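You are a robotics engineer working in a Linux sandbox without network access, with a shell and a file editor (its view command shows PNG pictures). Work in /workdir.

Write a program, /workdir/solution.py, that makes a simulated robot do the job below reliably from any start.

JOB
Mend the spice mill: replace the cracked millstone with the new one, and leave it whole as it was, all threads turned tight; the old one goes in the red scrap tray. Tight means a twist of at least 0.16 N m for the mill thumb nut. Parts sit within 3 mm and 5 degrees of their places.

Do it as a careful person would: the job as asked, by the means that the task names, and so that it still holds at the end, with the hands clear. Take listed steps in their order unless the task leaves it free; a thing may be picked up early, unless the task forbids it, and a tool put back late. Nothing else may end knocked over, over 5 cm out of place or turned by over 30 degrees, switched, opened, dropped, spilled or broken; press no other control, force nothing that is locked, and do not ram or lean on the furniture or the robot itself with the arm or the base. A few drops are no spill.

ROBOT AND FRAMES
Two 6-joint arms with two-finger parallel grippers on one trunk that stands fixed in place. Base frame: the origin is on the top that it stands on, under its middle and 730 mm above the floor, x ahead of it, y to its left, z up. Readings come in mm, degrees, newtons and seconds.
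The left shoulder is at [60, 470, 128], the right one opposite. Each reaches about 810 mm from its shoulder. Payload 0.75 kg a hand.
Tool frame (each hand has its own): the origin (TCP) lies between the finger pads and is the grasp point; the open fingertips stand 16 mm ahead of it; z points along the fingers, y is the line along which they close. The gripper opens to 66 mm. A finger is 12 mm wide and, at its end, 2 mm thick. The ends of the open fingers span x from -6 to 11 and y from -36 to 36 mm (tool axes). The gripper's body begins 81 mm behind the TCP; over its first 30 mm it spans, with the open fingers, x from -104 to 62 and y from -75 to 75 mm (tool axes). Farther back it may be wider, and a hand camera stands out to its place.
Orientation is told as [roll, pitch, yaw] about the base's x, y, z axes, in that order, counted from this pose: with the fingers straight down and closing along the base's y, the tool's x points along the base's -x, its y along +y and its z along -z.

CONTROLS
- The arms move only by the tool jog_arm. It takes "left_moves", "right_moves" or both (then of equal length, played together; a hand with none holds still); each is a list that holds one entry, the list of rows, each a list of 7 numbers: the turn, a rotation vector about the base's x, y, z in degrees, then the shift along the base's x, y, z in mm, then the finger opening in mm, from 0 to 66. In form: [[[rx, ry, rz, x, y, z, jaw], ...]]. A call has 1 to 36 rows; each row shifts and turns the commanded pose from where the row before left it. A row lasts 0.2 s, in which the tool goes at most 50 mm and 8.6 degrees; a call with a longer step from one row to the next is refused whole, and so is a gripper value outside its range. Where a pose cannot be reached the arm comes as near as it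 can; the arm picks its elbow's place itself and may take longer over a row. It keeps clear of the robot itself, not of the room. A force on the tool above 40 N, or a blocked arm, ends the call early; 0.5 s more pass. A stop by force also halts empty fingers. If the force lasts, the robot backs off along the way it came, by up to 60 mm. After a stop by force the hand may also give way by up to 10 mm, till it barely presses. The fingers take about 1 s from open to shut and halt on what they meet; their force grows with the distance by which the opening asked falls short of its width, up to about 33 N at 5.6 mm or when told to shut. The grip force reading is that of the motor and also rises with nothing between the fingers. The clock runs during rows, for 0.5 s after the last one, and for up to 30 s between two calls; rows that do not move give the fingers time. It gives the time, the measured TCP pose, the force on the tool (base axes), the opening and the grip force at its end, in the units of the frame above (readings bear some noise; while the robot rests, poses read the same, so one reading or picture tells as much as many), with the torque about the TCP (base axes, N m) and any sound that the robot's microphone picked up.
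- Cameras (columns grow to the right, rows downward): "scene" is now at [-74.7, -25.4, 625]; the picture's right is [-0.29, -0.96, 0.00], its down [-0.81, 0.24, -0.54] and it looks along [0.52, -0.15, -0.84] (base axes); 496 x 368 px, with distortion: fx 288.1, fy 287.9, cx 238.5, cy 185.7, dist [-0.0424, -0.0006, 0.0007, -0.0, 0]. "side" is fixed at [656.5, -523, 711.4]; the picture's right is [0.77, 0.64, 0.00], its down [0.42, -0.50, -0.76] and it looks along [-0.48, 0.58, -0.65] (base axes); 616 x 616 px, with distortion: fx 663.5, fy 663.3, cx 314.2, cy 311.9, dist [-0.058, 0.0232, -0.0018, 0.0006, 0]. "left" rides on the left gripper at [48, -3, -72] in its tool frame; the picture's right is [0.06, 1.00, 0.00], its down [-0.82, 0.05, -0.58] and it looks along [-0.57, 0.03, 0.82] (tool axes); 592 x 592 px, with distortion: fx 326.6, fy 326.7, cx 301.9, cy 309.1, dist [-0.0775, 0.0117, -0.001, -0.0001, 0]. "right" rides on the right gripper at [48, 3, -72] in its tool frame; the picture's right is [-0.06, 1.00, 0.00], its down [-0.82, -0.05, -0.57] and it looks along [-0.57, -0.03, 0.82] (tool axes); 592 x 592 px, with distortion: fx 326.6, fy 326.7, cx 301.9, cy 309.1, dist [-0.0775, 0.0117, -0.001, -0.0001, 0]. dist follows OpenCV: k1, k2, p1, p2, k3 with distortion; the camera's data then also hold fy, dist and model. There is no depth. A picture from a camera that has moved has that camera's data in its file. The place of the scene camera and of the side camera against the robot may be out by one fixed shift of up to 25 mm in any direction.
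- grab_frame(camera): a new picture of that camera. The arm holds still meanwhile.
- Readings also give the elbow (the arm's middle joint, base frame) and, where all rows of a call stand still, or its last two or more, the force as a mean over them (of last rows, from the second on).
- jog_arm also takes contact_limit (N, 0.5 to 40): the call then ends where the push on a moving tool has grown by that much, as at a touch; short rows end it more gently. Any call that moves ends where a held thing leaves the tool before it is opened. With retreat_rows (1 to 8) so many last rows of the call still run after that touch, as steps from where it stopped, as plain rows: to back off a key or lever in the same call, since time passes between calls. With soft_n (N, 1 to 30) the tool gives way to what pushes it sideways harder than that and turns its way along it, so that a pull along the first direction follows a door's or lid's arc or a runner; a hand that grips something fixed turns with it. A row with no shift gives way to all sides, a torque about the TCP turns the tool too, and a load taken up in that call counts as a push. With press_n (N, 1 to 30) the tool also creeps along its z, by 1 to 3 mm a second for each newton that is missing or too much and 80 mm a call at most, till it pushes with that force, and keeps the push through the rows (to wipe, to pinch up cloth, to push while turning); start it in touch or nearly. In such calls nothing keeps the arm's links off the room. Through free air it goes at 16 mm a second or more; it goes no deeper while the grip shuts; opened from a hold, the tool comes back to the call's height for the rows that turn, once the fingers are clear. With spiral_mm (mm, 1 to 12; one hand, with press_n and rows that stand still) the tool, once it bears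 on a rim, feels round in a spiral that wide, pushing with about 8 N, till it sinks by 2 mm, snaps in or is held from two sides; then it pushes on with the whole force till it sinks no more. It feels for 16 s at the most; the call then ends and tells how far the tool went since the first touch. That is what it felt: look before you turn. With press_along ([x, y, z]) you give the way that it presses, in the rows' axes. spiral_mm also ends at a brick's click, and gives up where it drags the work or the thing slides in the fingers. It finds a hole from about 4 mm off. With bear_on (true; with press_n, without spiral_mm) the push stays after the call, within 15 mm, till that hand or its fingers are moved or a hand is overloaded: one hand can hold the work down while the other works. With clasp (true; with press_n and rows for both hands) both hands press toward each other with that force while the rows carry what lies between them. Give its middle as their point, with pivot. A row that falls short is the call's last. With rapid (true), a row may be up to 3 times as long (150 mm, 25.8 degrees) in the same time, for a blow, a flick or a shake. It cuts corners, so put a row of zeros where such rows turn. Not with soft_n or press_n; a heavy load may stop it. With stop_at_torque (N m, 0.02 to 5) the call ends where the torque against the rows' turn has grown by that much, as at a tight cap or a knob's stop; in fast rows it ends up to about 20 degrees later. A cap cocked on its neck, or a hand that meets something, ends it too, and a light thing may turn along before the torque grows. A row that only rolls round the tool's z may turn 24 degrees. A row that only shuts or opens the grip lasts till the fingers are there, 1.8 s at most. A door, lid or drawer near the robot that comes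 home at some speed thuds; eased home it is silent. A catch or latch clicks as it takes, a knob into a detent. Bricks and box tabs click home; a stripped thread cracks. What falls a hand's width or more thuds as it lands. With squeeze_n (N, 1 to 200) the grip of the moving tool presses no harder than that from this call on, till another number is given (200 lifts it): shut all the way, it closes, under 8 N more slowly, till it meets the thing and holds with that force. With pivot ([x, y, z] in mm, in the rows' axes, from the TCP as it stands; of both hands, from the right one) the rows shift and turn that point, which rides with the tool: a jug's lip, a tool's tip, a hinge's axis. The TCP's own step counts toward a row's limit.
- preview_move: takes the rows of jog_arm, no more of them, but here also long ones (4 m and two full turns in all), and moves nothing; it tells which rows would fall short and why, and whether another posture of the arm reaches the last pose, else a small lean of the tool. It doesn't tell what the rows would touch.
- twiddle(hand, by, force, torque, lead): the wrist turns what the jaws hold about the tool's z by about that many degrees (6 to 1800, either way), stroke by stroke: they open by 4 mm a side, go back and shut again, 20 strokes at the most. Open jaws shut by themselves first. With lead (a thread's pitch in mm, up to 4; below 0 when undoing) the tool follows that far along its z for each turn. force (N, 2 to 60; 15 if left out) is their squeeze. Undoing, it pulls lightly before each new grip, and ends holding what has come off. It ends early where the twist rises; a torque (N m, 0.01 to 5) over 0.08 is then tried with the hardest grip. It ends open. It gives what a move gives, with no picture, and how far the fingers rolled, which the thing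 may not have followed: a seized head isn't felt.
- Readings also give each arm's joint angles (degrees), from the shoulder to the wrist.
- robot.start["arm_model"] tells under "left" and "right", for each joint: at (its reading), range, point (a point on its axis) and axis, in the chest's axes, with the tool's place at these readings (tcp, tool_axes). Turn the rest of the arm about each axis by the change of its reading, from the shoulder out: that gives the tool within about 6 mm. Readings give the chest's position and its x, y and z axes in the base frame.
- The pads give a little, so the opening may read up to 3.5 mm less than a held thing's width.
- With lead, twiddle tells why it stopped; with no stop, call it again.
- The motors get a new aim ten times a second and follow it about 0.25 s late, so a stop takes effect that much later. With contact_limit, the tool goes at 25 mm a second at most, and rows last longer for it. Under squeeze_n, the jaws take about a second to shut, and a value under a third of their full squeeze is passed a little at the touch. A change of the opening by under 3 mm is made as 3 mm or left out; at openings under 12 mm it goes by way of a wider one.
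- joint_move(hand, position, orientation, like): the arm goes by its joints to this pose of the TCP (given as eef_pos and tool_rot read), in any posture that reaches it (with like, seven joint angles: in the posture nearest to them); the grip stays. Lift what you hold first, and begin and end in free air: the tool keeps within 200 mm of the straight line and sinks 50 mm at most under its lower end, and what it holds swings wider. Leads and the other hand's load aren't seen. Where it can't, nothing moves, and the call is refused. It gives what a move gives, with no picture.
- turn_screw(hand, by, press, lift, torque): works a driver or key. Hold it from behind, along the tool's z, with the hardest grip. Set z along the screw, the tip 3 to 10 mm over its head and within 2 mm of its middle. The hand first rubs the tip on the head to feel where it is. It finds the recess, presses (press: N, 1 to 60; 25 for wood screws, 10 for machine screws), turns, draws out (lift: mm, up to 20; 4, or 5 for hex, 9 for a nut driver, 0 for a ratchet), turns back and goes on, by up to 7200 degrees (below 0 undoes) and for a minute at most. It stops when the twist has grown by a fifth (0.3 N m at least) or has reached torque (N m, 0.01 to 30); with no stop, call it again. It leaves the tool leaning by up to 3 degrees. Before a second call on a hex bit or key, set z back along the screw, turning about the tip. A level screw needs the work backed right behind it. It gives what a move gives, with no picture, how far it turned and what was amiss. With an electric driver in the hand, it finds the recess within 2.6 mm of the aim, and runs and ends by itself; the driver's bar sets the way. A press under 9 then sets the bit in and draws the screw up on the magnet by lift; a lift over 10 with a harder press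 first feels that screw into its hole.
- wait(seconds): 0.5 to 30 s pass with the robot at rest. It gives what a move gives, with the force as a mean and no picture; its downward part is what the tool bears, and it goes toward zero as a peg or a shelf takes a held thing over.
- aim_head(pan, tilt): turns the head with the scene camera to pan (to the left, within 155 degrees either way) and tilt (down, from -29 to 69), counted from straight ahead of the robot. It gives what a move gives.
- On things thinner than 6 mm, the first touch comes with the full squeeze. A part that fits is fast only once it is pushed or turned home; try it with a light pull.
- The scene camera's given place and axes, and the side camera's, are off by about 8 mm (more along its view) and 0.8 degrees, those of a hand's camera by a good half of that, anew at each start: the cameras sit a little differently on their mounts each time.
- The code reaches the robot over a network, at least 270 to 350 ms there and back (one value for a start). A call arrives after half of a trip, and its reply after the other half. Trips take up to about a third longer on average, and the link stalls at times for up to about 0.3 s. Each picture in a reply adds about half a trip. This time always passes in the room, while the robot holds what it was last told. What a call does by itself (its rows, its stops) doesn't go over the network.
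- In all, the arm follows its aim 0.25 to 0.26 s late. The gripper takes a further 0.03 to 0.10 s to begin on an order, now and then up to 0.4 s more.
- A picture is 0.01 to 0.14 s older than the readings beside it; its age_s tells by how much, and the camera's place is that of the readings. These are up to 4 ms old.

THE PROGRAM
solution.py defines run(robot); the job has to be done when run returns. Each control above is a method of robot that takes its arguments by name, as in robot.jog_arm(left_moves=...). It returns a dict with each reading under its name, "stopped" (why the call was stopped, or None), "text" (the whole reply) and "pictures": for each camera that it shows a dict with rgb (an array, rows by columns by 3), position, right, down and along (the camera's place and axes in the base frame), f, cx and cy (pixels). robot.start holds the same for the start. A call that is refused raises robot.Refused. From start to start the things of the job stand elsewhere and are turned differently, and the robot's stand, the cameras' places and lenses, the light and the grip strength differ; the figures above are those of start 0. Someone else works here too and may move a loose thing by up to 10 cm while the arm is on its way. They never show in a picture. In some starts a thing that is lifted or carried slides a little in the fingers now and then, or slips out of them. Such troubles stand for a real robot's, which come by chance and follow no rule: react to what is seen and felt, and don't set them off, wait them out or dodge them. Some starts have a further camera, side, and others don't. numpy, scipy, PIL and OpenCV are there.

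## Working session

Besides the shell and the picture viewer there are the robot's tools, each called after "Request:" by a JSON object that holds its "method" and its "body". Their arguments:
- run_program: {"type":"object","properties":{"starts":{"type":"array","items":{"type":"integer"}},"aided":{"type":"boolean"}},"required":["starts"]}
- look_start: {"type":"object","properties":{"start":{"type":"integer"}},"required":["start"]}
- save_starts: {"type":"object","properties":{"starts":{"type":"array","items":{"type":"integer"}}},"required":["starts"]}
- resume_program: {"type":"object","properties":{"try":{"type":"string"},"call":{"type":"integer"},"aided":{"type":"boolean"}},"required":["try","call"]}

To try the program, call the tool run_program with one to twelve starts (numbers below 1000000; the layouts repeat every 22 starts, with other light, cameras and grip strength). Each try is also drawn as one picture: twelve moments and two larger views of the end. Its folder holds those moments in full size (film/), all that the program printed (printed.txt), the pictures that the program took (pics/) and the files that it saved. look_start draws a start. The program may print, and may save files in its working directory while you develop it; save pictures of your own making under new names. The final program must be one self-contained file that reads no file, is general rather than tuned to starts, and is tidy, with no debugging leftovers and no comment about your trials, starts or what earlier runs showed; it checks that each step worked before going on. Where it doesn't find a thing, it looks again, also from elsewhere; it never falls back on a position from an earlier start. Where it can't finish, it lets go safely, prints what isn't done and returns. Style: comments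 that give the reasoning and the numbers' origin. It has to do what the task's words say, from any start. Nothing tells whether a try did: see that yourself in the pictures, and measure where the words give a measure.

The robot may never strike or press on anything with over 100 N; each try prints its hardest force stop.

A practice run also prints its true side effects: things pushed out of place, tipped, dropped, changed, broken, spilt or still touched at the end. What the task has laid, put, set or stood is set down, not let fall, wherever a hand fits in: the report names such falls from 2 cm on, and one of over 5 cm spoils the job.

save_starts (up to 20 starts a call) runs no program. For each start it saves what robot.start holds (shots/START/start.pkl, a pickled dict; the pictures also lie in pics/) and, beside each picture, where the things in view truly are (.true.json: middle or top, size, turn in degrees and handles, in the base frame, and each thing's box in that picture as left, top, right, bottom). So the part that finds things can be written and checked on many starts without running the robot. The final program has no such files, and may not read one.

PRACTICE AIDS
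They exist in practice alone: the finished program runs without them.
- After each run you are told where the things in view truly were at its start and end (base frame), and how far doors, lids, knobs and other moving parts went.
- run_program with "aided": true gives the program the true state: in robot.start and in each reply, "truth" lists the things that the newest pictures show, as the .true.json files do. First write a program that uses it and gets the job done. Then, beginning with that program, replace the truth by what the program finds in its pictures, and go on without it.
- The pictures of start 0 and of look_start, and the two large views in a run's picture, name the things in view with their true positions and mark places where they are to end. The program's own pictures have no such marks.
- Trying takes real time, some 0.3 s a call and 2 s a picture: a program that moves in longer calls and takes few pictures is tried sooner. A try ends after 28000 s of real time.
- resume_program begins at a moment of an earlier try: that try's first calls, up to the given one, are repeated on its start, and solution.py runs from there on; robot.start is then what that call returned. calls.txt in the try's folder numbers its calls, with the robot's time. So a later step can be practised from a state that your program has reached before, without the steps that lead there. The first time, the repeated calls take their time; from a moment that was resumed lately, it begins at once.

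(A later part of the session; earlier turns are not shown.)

```bash
cd /workdir; ls; ls tmp | head -100; wc -l src/*.py; diff -r src tmp/src_v8 | head -200
```

```text
pics
runs
shots
solution.py
src
start0
tmp
a0.txt
a1.txt
any1.py
any2.py
any3.py
any4.py
any_024_start0.pkl
any_024_start1.pkl
any_024_start2.pkl
any_024_start4.pkl
anyd.py
anyp.py
ba.out
ba.py
ba2.py
ba3.py
base.py
cal1.pkl
cal1.py
cal2.py
clean.py
col.py
ctl0.py
dev.py
drops.pkl
drops.py
e1.py
e2.py
e3.py
e4.py
e5.py
e6.py
e7.py
e8.py
e9.py
final.py
fing.py
first.py
fr.py
g1.out
g2.out
geo1.py
grab.py
harness.py
ident.py
ident2.py
ident3.py
j1.py
j2.py
j3.py
k1.py
k115.txt
k119.txt
k18.txt
k19.txt
k2.py
k2.txt
k3.txt
k4.txt
k5.txt
k50.txt
k6.txt
k73.txt
k_a.txt
k_all1.txt
k_b.txt
kin0.py
knut.py
ksim.py
lay.pkl
lay.py
load_028_start54.pkl
m.png
m1.png
m2.png
map1.py
map2.py
map3.py
mk.py
mont.py
names.py
nl.py
nl2.py
ns.out
ns.py
o.sh
p1.py
p2.py
p3.py
pcommon.py
pp.py
q.py
raw.py
replay.py
rp.py
rp1.py
rp66.pkl
rp66.py
s1.py
s2.py
   113 src/a_geom.py
   185 src/b_shape.py
    83 src/c_parts.py
   195 src/d_view.py
   354 src/e_hand.py
    77 src/f_scene.py
   545 src/g_job.py
   200 src/h_astray.py
   470 src/i_job.py
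  2222 total
diff -r src/a_geom.py tmp/src_v8/a_geom.py
30,33d29
< class HeldBack(Trouble):
<     """The hand does not follow its command upwards."""
< 
< 
diff -r src/e_hand.py tmp/src_v8/e_hand.py
329c329
<                     raise HeldBack('the hand is held back')
---
>                     raise Trouble('the hand is held back')
diff -r src/i_job.py tmp/src_v8/i_job.py
17,18c17
<         self.left = []       # the steps that are still to do
<         self.nut_aims = []   # a shift of the aim for each time that the nut has landed cocked
---
>         self.left = []   # the steps that are still to do
120,121d118
<         if part is self.nut:
<             place = sum(self.nut_aims, place)
145,154d141
<     def check_nut_square(self, now):
<         """A nut that meets the spindle off its middle swings in the fingers, about their tips 5 mm above
<         its mouth.  Cocked, or in a leaning hand, it seldom takes the thread and can be turned out of the
<         grip.  So it is set down, taken squarely anew, and aimed the way that its mouth was pushed."""
<         # A square landing measures under 3 degrees, a cocked one over 5.
<         if (tilt_of(now) > 4.2 or tilt_of(self.hand.at) < 172) and len(self.nut_aims) < 4:
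<             self.nut_aims.append(now[:3, 2] * [-5, -5, 0])
<             self.nut.lost = self.nut.awkward = True
<             raise Trouble('the nut has landed cocked')
< 
166,167d152
<             if part is self.nut:
<                 self.check_nut_square(now)
360,361c345
<         """Whether the part is still in the fingers.  Where it has dropped back onto the mill, they have
<         shut on the spindle, which reads under 11 mm, or on the sleeve, not half as wide as the hood."""
---
>         """Whether the part is still in the fingers; the spindle between them reads under 11 mm."""
363c347
<             return self.hand.width > max(11, self.hand.load.width / 2) and bool(self.see_load())
---
>             return self.hand.width > 11 and bool(self.see_load())
367,382d350
<     def lift_clear(self):
<         """Lift the held part off whatever it is on.  A nut that will not come is
<         on its thread after all; it is let go there before it lifts the mill."""
<         hand, nut, before = self.hand, self.nut, self.hand.aim
<         at = hand.at @ hand.grip
<         on_spindle = length((at - hand.mill)[:2, 3]) < 20
<         try:
<             hand.rise(max(15, (SPINDLE_TOP + 8 - at[2, 3]) * on_spindle), hand.grip[:3, 3])
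<         except HeldBack:
<             hand.play([hand.aim + share * (before - hand.aim) for share in eased(3)])
<             if not (on_spindle and hand.load is nut):
<                 raise
<             nut.on_mill, nut.lost, nut.awkward = pose((THREAD_START - PITCH) * UP), False, False
<             self.fitted.append(nut)
<             self.let_go()
< 
396c364,366
<                 self.lift_clear()
---
>                 at = hand.at @ hand.grip
>                 on_spindle = length((at - hand.mill)[:2, 3]) < 20
>                 hand.rise(max(15, (SPINDLE_TOP + 8 - at[2, 3]) * on_spindle), hand.grip[:3, 3])
```

```bash
cd /workdir; cat src/h_astray.py; cat tmp/rp66.py; cat tmp/rp.py
```

```text
# --------------------------------------------------------------------------
# Parts that have gone astray: finding them, and standing them up again.
# --------------------------------------------------------------------------

KNOB = np.array([66.0, 0.0, 24.5])   # the crank's knob, 20 mm thick, by which it is held when it has fallen over
LEANS = np.arange(-50, 51, 2.5)      # beyond these the gripper's body would be lower than the table


def erecting(grip):
    """The lean at which a part that is held like this stands upright."""
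    return np.degrees(np.arctan2(-grip[0, 2], -grip[2, 2]))


class Recovery(Bench):

    def on_spindle(self, part):
        """Whether a part that has gone missing near the mill has dropped onto the spindle."""
        hand = self.hand
        if length((part.at - hand.mill)[:2, 3]) > 110:
            return False
        view = self.overlook()
        self.see_mill(view)
        fits = [self.see_part(view, part, upright(carry(hand.mill, height * UP), yaw_of(part.at)), 5,
                              range(0, part.period or 1, 15), [(self.mill_shape(), hand.mill)], 6, 0.55)
                for height in (part.seat, *part.tight)]
        fit = max((fit for fit in fits if self.credible(view, part, fit)), key=lambda fit: fit.score, default=None)
        if not fit or length((fit.at - hand.mill)[:2, 3]) > 8 or tilt_of(fit.at) > 15:
            return False
        part.on_mill = inverse(hand.mill) @ fit.at
        self.fitted.append(part)
        self.see_on_mill(view, part)
        return True

    def strays(self, part):
        """Places of things on what was bare table: those that are not known parts first, then the nearest."""
        new = cv2.erode(self.bare.astype(np.uint8), disc(5)) & ~self.survey().bare
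        _, _, sizes, middles = cv2.connectedComponentsWithStats(new.astype(np.uint8))
        places = [(GROUND[int(row), int(column)] + self.shift) * [1, 1, 0]
                  for (column, row), size in zip(middles[1:], sizes[1:, 4]) if size > 8]
        known = [other.at[:3, 3] for other in self.parts if other not in (part, *self.fitted)]
        dbg(' strays', places)
        return sorted(places, key=lambda place: (any(length((place - other)[:2]) < 55 for other in known),
                                                 length(place - part.at[:3, 3])))

    def places_to_look(self, part):
        """Places and heights: where it was last, what the head sees, and then what is hidden from the head."""
        last, mill = part.at[:3, 3] * [1, 1, 0], self.hand.mill[:3, 3]
        yield last, (2,)
        yield from ((place, (2, 20)) for place in self.strays(part)[:3])
        yield mill, (35, 70, 105)
        yield from ((mill + 110 * heading(angle), (2, 35)) for angle in range(0, 360, 90))
        yield self.tray[:3, 3], (4,)
        yield from ((last + 170 * heading(angle), (2,)) for angle in range(0, 360, 60))

    def see_anyhow(self, view, part, place, within, heights):
        """The best fit over all the ways in which the part may lie, flat or propped on something."""
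        shape, blinds, candidates = part.shape, [(self.mill_shape(), self.hand.mill)], []
        for height, (tilt, spin) in itertools.product(heights, [(0, 0), *part.rests, (20, 0), (45, 0)]):
            bearings = range(0, 360 if 0 < tilt < 180 else part.period or 1, 15)
            guesses = [shape.laid(place + height * UP, tilt, towards, spin) for towards in bearings]
            # A propped part has more freedom to fit by chance, so it has to fit better.
            bias, slant = (0.05, 8) if tilt in (20, 45) else (0, 3)
            doubt = (10, 10, 6, slant, slant, 8)
            for start in view.starts(shape, guesses, within, blinds, 3):
                fit = view.refine(shape, start, start, doubt, blinds, (10, 5, 2.5))
                if fit.support > 0.35 and self.credible(view, part, fit):
                    candidates.append((fit.score - bias, fit, start, doubt, bias))
        best = (0.44, None)   # true fits score 0.47 to 0.87
        for _, fit, start, doubt, bias in sorted(candidates, key=lambda entry: -entry[0])[:4]:
            fit = view.settle(shape, fit, start, doubt, part.hold * UP, blinds)
            dbg(' anyhow', part.name, shape.foot(fit.at), tilt_of(fit.at), fit.support, fit.score - bias, fit.count, tru(part.name))
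            if fit.score - bias > best[0] and fit.support > 0.62 and self.credible(view, part, fit):
                best = fit.score - bias, fit
        return best[1]

    def search_round(self, part, place, heights):
        """Look for a part near a place: first from afar, then from close by unless it plainly stands upright."""
        hand = self.hand
        hand.jaw = OPEN
        # The hand cannot look from closer to its shoulder than 170 mm; the picture takes in 120 mm all round.
        away = (place - hand.arm.shoulder) * [1, 1, 0]
        place = place + away * max(0, 170 / length(away) - 1)
        fit = self.see_anyhow(self.look_at(place, 170), part, place, 120, heights)
        if fit and fit.support > 0.78 and tilt_of(fit.at) < 5:
            return fit
        for roll in (0, 70, -70) if fit else ():
            foot = part.shape.foot(fit.at)
            part.at = fit.at   # so that the hand keeps clear of it
            view = self.look_at(foot, 3 * min(part.radius, 35) + 12, roll)
            close = self.see_anyhow(view, part, foot * [1, 1, 0], 15, (2, foot[2]) if foot[2] > 8 else (2,))
            if close:
                return close
        return None

    def search(self, part):
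        """Find a part, however it lies."""
        for place, heights in self.places_to_look(part):
            if self.effort(self.hand, place) > 620:
                self.use(self.nearest(place))
            if (self.effort(self.hand, place) > 750 or length((place - self.hand.arm.shoulder)[:2]) < 100
                    or length(place) < 60 or not self.inland[cell_of(place - self.shift)]):
                continue
            with contextlib.suppress(OutOfReach):
                fit = self.search_round(part, place, heights)
                if fit:
                    part.at = fit.at
                    return
        raise Trouble(f'the {part.name} is not to be found')

    def easiest(self, options, opening, part, limit):
        """Of some (cost, tool's pose, label), the label of the best that the arm can take up, if any.
        A mm of room that is lacking counts like 2 degrees, and so does a pose that has failed before."""
        hand, best = self.hand, (np.inf, None)
        for cost, goal, label in sorted(options, key=lambda option: option[0]):
            crowding = self.crowding(goal, opening, part) if cost < best[0] else np.inf
            cost += 2 * crowding + sum(max(0, 50 - length(gap_between(goal, tried))) for tried in part.tried)
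            if cost < best[0] and crowding < limit and hand.gets_to(goal):
                cost += 0.04 * abs(hand.arm.posture(goal)[[3, 5]]).sum()
                best = (cost, label) if cost < best[0] else best
        dbg(' easiest', best[0], best[1] if np.size(best[1]) < 3 else '')
        return best[1]

    def handy(self, part, lean, limit):
        """The side from which a part on the table can be taken in the usual way, if there is one."""
        dbg(' handy', part.name, tilt_of(part.at), len(part.tried), lean)
        if tilt_of(part.at) >= 20 or len(part.tried) >= 3:
            return None
        options = [(0.2 * abs(side), self.grasp(part, part.at, lean, side), side) for side in self.sides(part)]
        return self.easiest(options, part.opening, part, limit)

    def pick_up_anyhow(self, part):
        """Take a part across a level diameter, leaning towards its top as far as is needed to right it."""
        handle, width = (KNOB, 20) if part is self.crank else (part.hold * UP, part.width)

        def grasp(at, side, lean):
            # An upright or upturned part can be taken from any side; a lying one only along its axis.
            towards = side + (bearing(at[:3, 2]) if lying else 0)
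            goal = leaning(carry(at, handle), towards, lean)
            tips = carry(goal, Fingers(width).hull())[:, 2].min()
            return raised(goal, max(0, part.shape.foot(at)[2] + 2.5 - tips))

        lying, options = 20 < tilt_of(part.at) < 160, []
        for side, lean in itertools.product(range(0, 360, 180 if lying else 20), LEANS[::2]):
            goal = grasp(part.at, side, lean)
            # The leans at which it would then stand or lie.  The camera's side of the
            # gripper can dip by 50 degrees, the mount's by 38.
            erect = erecting(inverse(goal) @ part.at)
            cost = min(tilt / 2 + 2 * max(0, needed - 50, -38 - needed) + 0.15 * abs(needed)
                       for tilt, _ in [(0, 0), *part.rests] for needed in (erect - tilt, erect + tilt))
            options.append((cost + 0.15 * abs(lean), goal, (side, lean)))
        way = self.easiest(options, min(OPEN, width + 20), part, 60)
        if way is None:
            raise Trouble(f'the hand cannot get at the {part.name}')
        self.pick_up(part, lambda at: grasp(at, *way), part.radius + 15, handle, width)

    def set_down_anyhow(self, place):
        """Set the held part down upright, or else on its side as a step towards that."""
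        hand, part, options = self.hand, self.hand.load, []
        if length((hand.at - hand.mill)[:2, 3]) < 80:
            hand.rise(CLEAR - self.underside(hand.at), PAD)
        for towards, lean in itertools.product(range(0, 360, 30), LEANS):
            at = leaning(place, towards, lean) @ hand.grip
            at = pose(place - part.shape.foot(at)) @ at
            cost = min(tilt / 2 + 2 * abs(tilt_of(at) - tilt) for tilt, _ in [(0, 0), *part.rests])
            # On its side, it should point a way from which the arm can right it next.
            if tilt_of(at) > 45 and not hand.gets_to(leaning(place + 15 * UP, bearing(at[:3, 2]), -45)):
                cost += 40
            options.append((cost, at @ inverse(hand.grip), at))
        at = self.easiest(options, hand.width + 19, part, 30)
        if at is None:
            raise Trouble(f'there is no way to set the {part.name} down')
        self.bring(raised(at, 18))
        self.see_load()
        dbg('LAY', part.name, tilt_of(at), tilt_of(hand.at @ hand.grip), hand.joints)
        if not self.lower(at, (3, -3), -14):
            raise Trouble(f'the {part.name} did not touch down')
        self.ease_off()
        self.let_go()

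    def retrieve(self, part):
        """Find a lost part, and leave it upright and in a place where it is easily taken.  The
        hand turns it by up to 90 degrees at a time, so one that is upside down takes two goes."""
        if self.hand.load is not part and self.on_spindle(part):
            part.lost = False
        for _ in range(5):
            if not part.lost:
                return
            if self.hand.load is not part:
                self.search(part)
                if not part.awkward and self.handy(part, self.lean(part, part.at[:3, 3]), 15) is not None:
                    part.lost = False
                    return
            place = self.free_spot(part, [self.hand])[1] + self.shift
            if self.hand.load is not part:
                self.pick_up_anyhow(part)
            self.set_down_anyhow(place)
            part.awkward, part.hand = False, self.hand
        raise Trouble(f'the {part.name} cannot be stood up')
from rp import *
j=setup(66,8,1,(10,12,14,16)); h=j.hand
j.fitted=[j.new_stone]; h.loosen(4); v=look(j,504); j.see_mill(v); v=look(j,550); j.see_mill(v)
for p in j.parts: p.at=pose([900,0,0])
def centre(v):
    d=v.at[:3,:3]@[0,(0),1]; t=h.at; p=carry(t,[-15,0,170]); return p*[1,1,0]
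for n in (537,542,628):
    v=look(j,n); c=centre(v); t=time.time(); print('==',n,c)
    f=j.see_anyhow(v,j.sleeve,c,120,(2,) if n==537 else (2,20)); print(f and (f.at[:3,3],tilt_of(f.at),bearing(f.at[:3,2])),time.time()-t)
pickle.dump((h.state,h.spread,f and f.at),open('rp66.pkl','wb'))
# replay of recorded pictures of a clean run
import os; os.environ['OMP_NUM_THREADS']=os.environ['OPENBLAS_NUM_THREADS']='1'
from dev import *
import dev, json
from PIL import Image
VERB=[True]
def dbg(*a):
    if VERB[0]: print(*[round(float(x),2) if isinstance(x,(float,np.floating)) else x for x in a])
dev.dbg=dbg; dev.tru=lambda n:''; dev.fz=lambda h:''
class R:
    class Refused(Exception): pass
    def __init__(s,st):
        s.start=pickle.load(open(f'/workdir/shots/{st}/start.pkl','rb')); run=f'/workdir/runs/029_start{st}'
        files=sorted([f for f in glob.glob(run+'/pics/*.png') if not os.path.basename(f).startswith('000')],key=lambda f:int(os.path.basename(f).split('_')[0]))
        s.f=dict(zip([int(l.split()[0]) for l in open(run+'/calls.txt') if 'grab' in l],files)); s.n=None
    def grab_frame(s,camera):
        f=s.f[s.n]; assert camera in f,(f,camera); p=json.load(open(f[:-3]+'json')); p['rgb']=np.array(Image.open(f).convert('RGB')); return {'pictures':{camera:p}}
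    def aim_head(s,**k): pass
def look(j,n,w=66):
    j.robot.n=n; j.hand.width=w; return j.hand.look()
def setup(st,scene,side,train):
    r=R(st); j=Job(r); j.rest=lambda h:None; r.n=scene; j.find_things(); j.hand=h=j.hands[side]; h.expect_mill(j.mill)
    for n,w,d in zip(train,(30,50,66,66),(15,5,5,3)):
        v=look(j,n,w); j.see_fingers(v); j.seek_mill(v,d,[j.crank])
    h.trained=True; j.shift=(h.mill-j.mill)[:3,3]*[1,1,0]; return j
```

```bash
cd /workdir; cat src/i_job.py
```

```text
# --------------------------------------------------------------------------
# The job.
# --------------------------------------------------------------------------

PITCH = 1.25           # of the spindle's thread
THREAD_START = 160.6   # the height of the nut's underside at which it comes free: six turns up
PATIENCE = 3600.0      # seconds after which trouble ends the job: two and a half times what its moves need
TIGHT = 0.25           # N m above the free twist: half as much again as asked, a little less than as found


class Job(Recovery):

    def __init__(self, robot):
        super().__init__(robot)
        self.left = []       # the steps that are still to do
        self.nut_aims = []   # a shift of the aim for each time that the nut has landed cocked
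        # A picture that shows nothing of use can also upset the sums.
        self.mishaps = Trouble, robot.Refused, ValueError, IndexError, cv2.error

    # ---- Taking the mill apart ----

    def note_crank(self):
        """The way the crank points tells that of the six-sided keys under it as well."""
        self.use(self.nearest())
        for roll in (0, 65, -65):
            view = self.overlook(roll, 160)
            if self.see_mill(view, 3, [self.crank]) and self.see_on_mill(view, self.crank, range(0, 360, 10)):
                self.crank_yaw = yaw_of(self.crank.on_mill)
                for part in (self.old_stone, self.sleeve):
                    part.on_mill = upright(part.seat * UP, self.crank_yaw)
                return
        raise Trouble('the crank is not in view')

    def take(self, part, *places):
        """Get a part into the hand from wherever it is, in a way that suits these places."""
        hand = self.hand
        if hand.load is part:
            return
        if part not in self.fitted:
            self.find_on_table(part)
            lean = self.lean(part, part.at[:3, 3], *places)
            side = self.handy(part, lean, 20)
            if side is None:
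                part.lost = part.awkward = True
                raise Trouble(f'the {part.name} lies awkwardly')
            self.pick_up(part, lambda at: self.grasp(part, at, lean, side), self.hover(part))
            return
        dbg('TAKE OFF', part.name, self.lean(part, *places))
        if part is self.nut:
            self.undo_nut()
        else:
            self.grasp_on_mill(part, self.lean(part, *places), self.sides(part)[0])
        self.fitted.remove(part)
        hand.loosen(1.5)
        hand.rise(SPINDLE_TOP + 8 - (hand.at @ hand.grip)[2, 3], hand.grip[:3, 3])
        self.see_load()

    def set_aside(self, part):
        if part.hand:
            return
        # The nut and the crank need fingers that point straight down, which only the nearer arm can do.
        free = part in self.fitted and part not in (self.nut, self.crank) and not self.hand.load
        hand, place = self.free_spot(part, self.hands if free else [self.hand])
        self.use(hand)
        place = part.shape.laid(place + self.shift, 0, bearing(place - hand.arm.shoulder))[:3, 3]
        self.take(part, place)
        self.bring(raised(self.held_as(place), 16))
        self.set_down(place)

    def see_tray(self, view, within):
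        fit = view.find(TRAY, self.tray, (within, within, 5, 2, 2, 10), within, (0, -15, 15, -30, 30), tries=5)
        dbg(' tray', fit.at[:3, 3], gap_between(self.tray, fit.at), fit.support, fit.count, tru('red scrap tray'))
        # A held stone leaves some 30 of the tray's 200 edge points in sight.
        if fit.support > 0.7 and fit.count > 15:
            self.tray = flat(fit.at)
        return fit.support > 0.7 or fit.count <= 15

    def find_tray(self):
        """Look at the tray from above; if it has been moved, search wider and from other sides."""
        if not self.hand.load:
            self.hand.jaw = OPEN
        for within, roll in ((30, 0), (120, 0), (120, 70), (120, -70)):
            view, before = self.look_at(self.tray[:3, 3] + 15 * UP, 160, roll), self.tray
            if self.see_tray(self.see_load() if self.hand.load else view, within) and self.tray is not before:
                return
        raise Trouble('the tray is not in view')

    def place_in_tray(self):
        """The tray's middle, or at the end of the arm's reach its near end.
        The stone has 34 mm to spare each way along the tray and 24 mm across."""
        back = carry(inverse(self.tray), self.hand.arm.shoulder * [1, 1, 0])
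        return carry(self.tray, np.clip(back * max(0, 1 - 680 / length(back)), (-22, -12, 0), (22, 12, 0)))

    def scrap(self, part):
        self.use(self.nearest(self.tray[:3, 3]))
        self.find_tray()
        aim = self.place_in_tray()
        self.take(part, aim)
        self.bring(raised(self.held_as(aim), 50))
        if not self.see_tray(self.see_load(), 10) or length(self.place_in_tray() - aim) > 12:
            raise Trouble('the tray has moved')
        self.see_tray(self.set_down(aim, TRAY_FLOOR), 20)
        dbg(' IN TRAY', (inverse(self.tray) @ part.at)[:3, 3], tilt_of(part.at))
        if (abs((inverse(self.tray) @ part.at)[:2, 3]) > (40, 30)).any() or tilt_of(part.at) > 8:
            raise Trouble(f'the {part.name} does not lie flat in the tray')

    # ---- Putting it together ----

    def carrier(self, part):
        """The loose part into or onto which this one has to fit."""
        return {self.sleeve: self.new_stone, self.hopper: self.hood, self.crank: self.sleeve}.get(part)

    def seat_for(self, part):
        """The held part's pose over its seat, at the height zero."""
        mill, yaw, place, carrier = self.hand.mill, self.crank_yaw, np.zeros(3), self.carrier(part)
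        if carrier and part.period:
            yaw += wrap(yaw_of(carrier.on_mill) - yaw, 60)
        if part is self.nut:
            place = sum(self.nut_aims, place)
        if part in (self.hopper, self.crank):
            # The carrier's top cannot be farther from the spindle's axis than its play allows.
            place = carry(carrier.on_mill, carrier.shape.height * UP) * [1, 1, 0]
            place /= max(1, length(place) / (1.5 if part is self.crank else 3))
        return self.held_as(carry(mill, place), yaw + yaw_of(mill), part.period, -ROLL * (part is self.nut))

    def wiggle(self, part, sizes):
        """Pressing lightly, feel about for the way in; True once the part sinks.  The arm
        is so soft that the part starts to slide only once the circle is some mm wide."""
        hand = self.hand
        mouth, start = hand.grip[:3, 3], (hand.at @ hand.grip)[2, 3]
        angles = np.arange(1, 17) * np.pi / 4
        self.press()
        for size in sizes:
            sway = np.sin(angles / 2) * (min(2 * size, 8) if part.period else 0)
            radius = np.r_[0.5, np.ones(13), 0.5, 0] * size
            circle = np.column_stack([radius * np.cos(angles), radius * np.sin(angles), np.zeros((16, 3)), sway])
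            hand.shove(circle, mouth)
            dbg(' wiggle', size, gap_between(hand.goal, hand.at, mouth), fz(hand), (hand.at @ hand.grip)[2, 3] - start)
            if (hand.at @ hand.grip)[2, 3] < start - 0.9:
                return True
        return False

    def check_nut_square(self, now):
        """A nut that meets the spindle off its middle swings in the fingers, about their tips 5 mm above
        its mouth.  Cocked, or in a leaning hand, it seldom takes the thread and can be turned out of the
        grip.  So it is set down, taken squarely anew, and aimed the way that its mouth was pushed."""
        # A square landing measures under 3 degrees, a cocked one over 5.
        if (tilt_of(now) > 4.2 or tilt_of(self.hand.at) < 172) and len(self.nut_aims) < 4:
            self.nut_aims.append(now[:3, 2] * [-5, -5, 0])
            self.nut.lost = self.nut.awkward = True
            raise Trouble('the nut has landed cocked')

    def insert(self, part, at):
        """Lower the held part onto the mill; True if it has reached its seat.  The brittle
        hopper sits loosely, so it is only brought level with its seat and not pressed onto it."""
        hand, brittle = self.hand, part is self.hopper
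        seat, guided = THREAD_START if part is self.nut else part.seat, part.tight[0] - 5
        for _ in range(8):
            if not self.lower(at, (*part.tight, seat), seat + (1 if brittle else -7), guided) and not brittle:
                raise Trouble(f'the {part.name} did not touch down')
            self.see_mill(self.see_load(), 2)
            now = inverse(hand.mill) @ hand.at @ hand.grip
            dbg(' held up at', now[:3, 3], np.degrees(now[:2, 2]), 'to seat', gap_between(self.seat_for(part), hand.at @ hand.grip), tru(part.name))
            if part is self.nut:
                self.check_nut_square(now)
            if now[2, 3] < seat + (1.3 if part is self.nut else 5.5 if brittle else 3):
                part.on_mill = now
                return True
            if not self.wiggle(part, (1.5, 3) if now[2, 3] < guided or brittle else (1.5, 3, 4.5, 6)):
                return False
            hand.goal, at = hand.at, flat(hand.at @ hand.grip)
        return False

    def put_on(self, part):
        dbg('PUT ON', part.name)
        hand = self.hand
        hover = max(SPINDLE_TOP + 5, part.tight[0] + 13)
        if part.shape in (STONE, HOOD):
            # These hide most of the mill, so it is first looked at from 85 mm round the waist.
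            at = raised(self.seat_for(part), CLEAR + 8)
            swing = np.degrees(85 / length((at[:3, 3] - hand.arm.shoulder)[:2]))
            self.travel(nudged(at, np.r_[0, 0, 0, swing * UP], hand.arm.shoulder) @ inverse(hand.grip))
            self.seek_mill(self.see_load(), 3)
        for attempt in range(8):
            self.bring(raised(self.seat_for(part), hover))
            view = self.see_load()
            self.seek_mill(view, 2)
            if part in (self.hopper, self.crank):
                self.see_on_mill(view, self.carrier(part))
            # A large correction turns joints back, which upsets the hand; then it comes in anew.
            at = self.seat_for(part)
            change = gap_between(hand.goal, raised(at, hover) @ inverse(hand.grip), WRIST)
            dbg(' change', change)
            if length(change[:2]) > 5 + 2 * attempt:
                continue
            # From the third try on, the aim goes round the measured place.
            if self.insert(part, pose(0.22 * (attempt > 1) * attempt * heading(137 * attempt)) @ at):
                return
            hand.rise(hover + 3 - (hand.at @ hand.grip)[2, 3], hand.grip[:3, 3])
        raise Trouble(f'the {part.name} does not go on')

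    def seated(self, part):
        """Whether the part was last seen in its place.  The loose crank droops by 6 degrees."""
        off, tilt = part.on_mill[:3, 3] - part.seat * UP, tilt_of(part.on_mill)
        swing = wrap(yaw_of(part.on_mill) - self.crank_yaw)
        dbg(' SEATED?', part.name, part in self.fitted, off, tilt, wrap(swing, part.period or 1))
        return (part in self.fitted and abs(off[2]) < 2.5 and length(off[:2]) < 3.5
                and (tilt < 9 and abs(swing) < 5 if part is self.crank else tilt < 4))

    def seen_seated(self, part):
        """Look afresh whether a part sits in its place; looks from the sides settle a doubt."""
        for roll in (0, 65, -65):
            view = self.overlook(roll, 160)
            if self.see_mill(view) and self.see_on_mill(view, part) and self.seated(part):
                return True
        return False

    def refit(self, part):
        self.use(self.nearest() if part is self.crank else part.hand or self.nearest(part.at[:3, 3]))
        hand = self.hand
        if self.seated(part):
            return
        self.take(part)
        self.put_on(part)
        if part is not self.hopper:
            self.ease_off()
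        for _ in range(2 if part.period else 0):
            # Back to the way it pointed at first; the nut will drag it 2 degrees clockwise.
            lacking = wrap(self.crank_yaw + 1.5 - yaw_of(inverse(hand.mill) @ hand.at @ hand.grip), part.period)
            if abs(lacking) > 1.2:
                hand.shove([[0, 0, 0, 0, 0, lacking]], hand.grip[:3, 3])
        part.on_mill = upright(part.seat * UP, yaw_of(inverse(hand.mill) @ hand.at @ hand.grip))
        self.fitted.append(part)
        self.let_go()
        hand.loosen(1.5)
        self.overlook()
        self.check_on_mill(part)
        if not (self.seated(part) or self.seen_seated(part)):
            raise Trouble(f'the {part.name} does not sit in its place')

    # ---- The nut ----

    def regrip(self, roll, squeeze, height):
        """Open, wind the last joint to 'roll', come back onto the axis, and close again."""
        hand, nut = self.hand, self.nut
        self.open()
        hand.roll(roll - hand.aim[5])
        nut.on_mill = pose(height * UP)
        self.check_on_mill(nut)
        goal = hand.goal = hand.arm.stance(carry(hand.mill, (height + nut.hold) * UP), self.pad(nut), 0, roll)
        dbg(' regrip', gap_between(goal, hand.at, PAD), nut.on_mill[:3, 3], height)
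        for tolerance in (1.1, 1.1, 1.3, 1.8, 2.2, 2.6):
            if length(gap_between(hand.at, goal, PAD)[:3] * [1, 1, 0.5]) > tolerance:
                hand.step(goal, PAD, reverse=True)
                dbg('  centre', gap_between(goal, hand.at, PAD))
        self.close(nut, hand.mill @ nut.on_mill, squeeze)

    def undo_nut(self):
        """Ends with the nut free in the hand.  The last stroke spans the thread's end,
        so that the fingers never open round a nut that merely lies on the spindle."""
        hand, nut = self.hand, self.nut
        self.grasp_on_mill(nut, 0, -150)
        height = nut.on_mill[2, 3] if nut.on_mill[2, 3] > nut.seat + 1.5 else nut.seat
        hand.roll(-40, pace=4)   # it is tight over the first 30 degrees
        dbg(' break', hand.twist, hand.width, fz(hand), tru(nut.name))
        hand.roll(-250)
        height += PITCH * 290 / 360
        for _ in range(14):
            if height > THREAD_START + 0.2:
                hand.rise(6, PAD)
                dbg(' pull', fz(hand))
                if hand.force[2] > -9:   # a nut that is still on its thread pulls at the whole mill
                    return
                hand.shove([[0, 0, -6, 0, 0, 0]])
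            sweep = ROLL if height > THREAD_START - 1 else 145
            # A light grip lets the nut climb, and does not drag the mill about.
            self.regrip(sweep, 15, min(height, THREAD_START))
            if nut.on_mill[2, 3] < height - 2:
                height = nut.on_mill[2, 3]
            hand.roll(-2 * sweep)
            height += PITCH * 2 * sweep / 360
            dbg(' stroke', hand.twist, fz(hand), tru(nut.name))
        raise Trouble('the nut does not come off')

    def start_nut(self):
        """Ends with the nut in the hand and on the thread; gives its height."""
        hand, nut = self.hand, self.nut
        if nut in self.fitted and nut.on_mill[2, 3] < THREAD_START - 1:
            self.grasp_on_mill(nut, 0, 150)
            return nut.on_mill[2, 3] - 0.7
        self.take(nut)
        self.put_on(nut)
        self.press()   # without a push it rides up off the thread's start
        hand.roll(ROLL - hand.aim[5], pace=12)
        self.see_mill(self.see_load(), 2)
        now = inverse(hand.mill) @ hand.at @ hand.grip
        dbg(' started', hand.twist, fz(hand), now[:3, 3], tilt_of(now), tru(nut.name))
        if now[2, 3] > THREAD_START + 0.4 or tilt_of(now) > 5:
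            # A cocked nut would fall when let go.  It is turned back, set down and taken squarely anew.
            hand.roll(-2 * ROLL)
            nut.lost = nut.awkward = True
            raise Trouble('the nut has not taken the thread')
        self.fitted.append(nut)
        height = THREAD_START - PITCH * 2 * ROLL / 360
        self.regrip(-150, 15, height)
        return height

    def do_up_nut(self):
        self.use(self.nearest())
        hand, nut = self.hand, self.nut
        height = self.start_nut()
        # Whole strokes down to a turn above the seat.  The count of turns is the
        # finer measure; the pictures tell whether the nut has followed them.
        for _ in range(12):
            left = (height - nut.seat) / PITCH * 360 - 360
            if left < 60:
                break
            hand.shove([[0, 0, -1, 0, 0, 0]])
            hand.roll(min(300, left))
            height -= PITCH * min(300, left) / 360
            dbg(' stroke', hand.twist, fz(hand), (hand.at @ hand.grip)[2, 3], tru(nut.name))
            self.regrip(-150, 15, height)
            height = max(height, nut.on_mill[2, 3] - 1.2)
        else:
            raise Trouble('the nut does not take the thread')
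        hand.set_jaw(0, squeeze_n=200)
        twist = self.tighten()
        hand.roll(-2)
        self.let_go()
        self.overlook()
        self.check_on_mill(nut)
        dbg(' NUT', nut.on_mill[:3, 3], tilt_of(nut.on_mill))
        if nut.on_mill[2, 3] > nut.seat + 2.5:
            raise Trouble('the nut is tight but not down')
        print(f'The thumb nut is tightened to {twist:.2f} N m.')

    def tighten(self):
        """Turn on in small steps until the twist has grown by enough, and give that twist.
        It grows by 0.01 N m a degree, so a step of 18 degrees cannot overdo it."""
        hand, twists, strained = self.hand, [], 0
        for _ in range(90):
            # The roll joint's own friction reads as up to 0.07 N m.
            free = np.clip(np.median(twists[:5]), -0.03, 0.09) if twists else 0.0
            load = twists[-1] - free if twists else 0.0
            strained += load > 0.8 * TIGHT
            if load > TIGHT or strained > 6:
                return load
            if hand.aim[5] > ROLL - 18:
                self.regrip(-150, 200, self.nut.seat)
            hand.roll(18 if load < 0.05 else 3, pace=6)
            twists.append(-hand.twist)
            dbg(' tighten', hand.joints[5], hand.aim[5] - hand.joints[5], hand.twist, hand.width, fz(hand), tru(self.nut.name))
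        raise Trouble('the nut does not come tight')

    # ---- From start to end ----

    def still_holds(self):
        """Whether the part is still in the fingers.  Where it has dropped back onto the mill, they have
        shut on the spindle, which reads under 11 mm, or on the sleeve, not half as wide as the hood."""
        try:
            return self.hand.width > max(11, self.hand.load.width / 2) and bool(self.see_load())
        except Trouble:
            return False

    def lift_clear(self):
        """Lift the held part off whatever it is on.  A nut that will not come is
        on its thread after all; it is let go there before it lifts the mill."""
        hand, nut, before = self.hand, self.nut, self.hand.aim
        at = hand.at @ hand.grip
        on_spindle = length((at - hand.mill)[:2, 3]) < 20
        try:
            hand.rise(max(15, (SPINDLE_TOP + 8 - at[2, 3]) * on_spindle), hand.grip[:3, 3])
        except HeldBack:
            hand.play([hand.aim + share * (before - hand.aim) for share in eased(3)])
            if not (on_spindle and hand.load is nut):
                raise
            nut.on_mill, nut.lost, nut.awkward = pose((THREAD_START - PITCH) * UP), False, False
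            self.fitted.append(nut)
            self.let_go()

    def get_clear(self):
        """After trouble: note a part that has slipped out, and bring the hand into free air."""
        hand = self.hand
        part = hand.load
        if part and part not in self.fitted and not self.still_holds():
            self.lose(part, hand.at @ hand.grip)
            hand.load = None
        if part in self.fitted:
            hand.load = None
        if hand.hang < hand.sag(hand.at) - 5:
            hand.shove([[0, 0, hand.sag(hand.at) - hand.hang - 2, 0, 0, 0]])
        try:
            if hand.load:
                self.lift_clear()
            else:
                hand.set_jaw(OPEN)
                hand.rise(20, PAD)
        except OutOfReach:
            hand.go(hand.haven, pace=15)

    def persist(self, step, *arguments):
        """Do a step; after trouble get clear, and try again from how things then stand."""
        for attempt in range(8):
            try:
                if attempt and self.hand:
                    self.get_clear()
                for part in self.parts:
                    if part.lost:
                        self.retrieve(part)
                return step(*arguments)
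            except self.mishaps as trouble:
                print(f'Trouble: {trouble}')
                dbg('TROUBLE', trouble, '' if isinstance(trouble, Trouble) else __import__('traceback').format_exc()[-900:])
                if attempt == 7 or max(hand.reply['clock'] for hand in self.hands) > PATIENCE:
                    raise

    def work(self, *steps):
        """Work off some steps: each a description, a method and what that takes."""
        self.left = list(steps)
        while self.left:
            result = self.persist(*self.left[0][1:])
            del self.left[0]
        return result

    def mend(self):
        def taking_off(*parts):
            return [(f'take off the {part.name}', self.set_aside, part) for part in parts]

        def fitting(*parts):
            return [*((f'fit the {part.name}', self.refit, part) for part in parts),
                    ('turn the thumb nut tight', self.do_up_nut), ('check the crank', self.seen_seated, self.crank)]

        if self.work(('find the mill, the tray and the new millstone', self.find_things),
                     ('note the way the crank points', self.note_crank),
                     *taking_off(self.nut, self.crank, self.hopper, self.hood, self.sleeve),
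                     ('put the cracked millstone in the scrap tray', self.scrap, self.old_stone),
                     *fitting(self.new_stone, self.sleeve, self.hood, self.hopper, self.crank)):
            return
        # The nut has dragged the crank too far round as it came tight, so both are fitted anew.
        self.nut.hand = None
        if not self.work(*taking_off(self.nut), *fitting(self.crank)):
            self.left = [('set the crank as it was',)]

    def withdraw(self, hastily):
        """Take the hands away.  A part that is still held is first stood on the table."""
        if hastily and self.hand:
            self.get_clear()
        if self.hand and self.hand.load:
            self.set_down_anyhow(self.free_spot(self.hand.load, [self.hand])[1] + self.shift)
        for hand in self.hands:
            self.rest(hand)


def run(robot):
    job = Job(robot)
    try:
        job.mend()
    except job.mishaps:
        print('Giving up.')
    for attempt in range(3):
        try:
            job.withdraw(hastily=bool(job.left or attempt))
            break
        except job.mishaps as trouble:
            print(f'Trouble: {trouble}')
    else:
        job.left.append(('take the hands away',))
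    print('Not done: ' + '; '.join(step[0] for step in job.left) if job.left else 'The mill is mended.')
```

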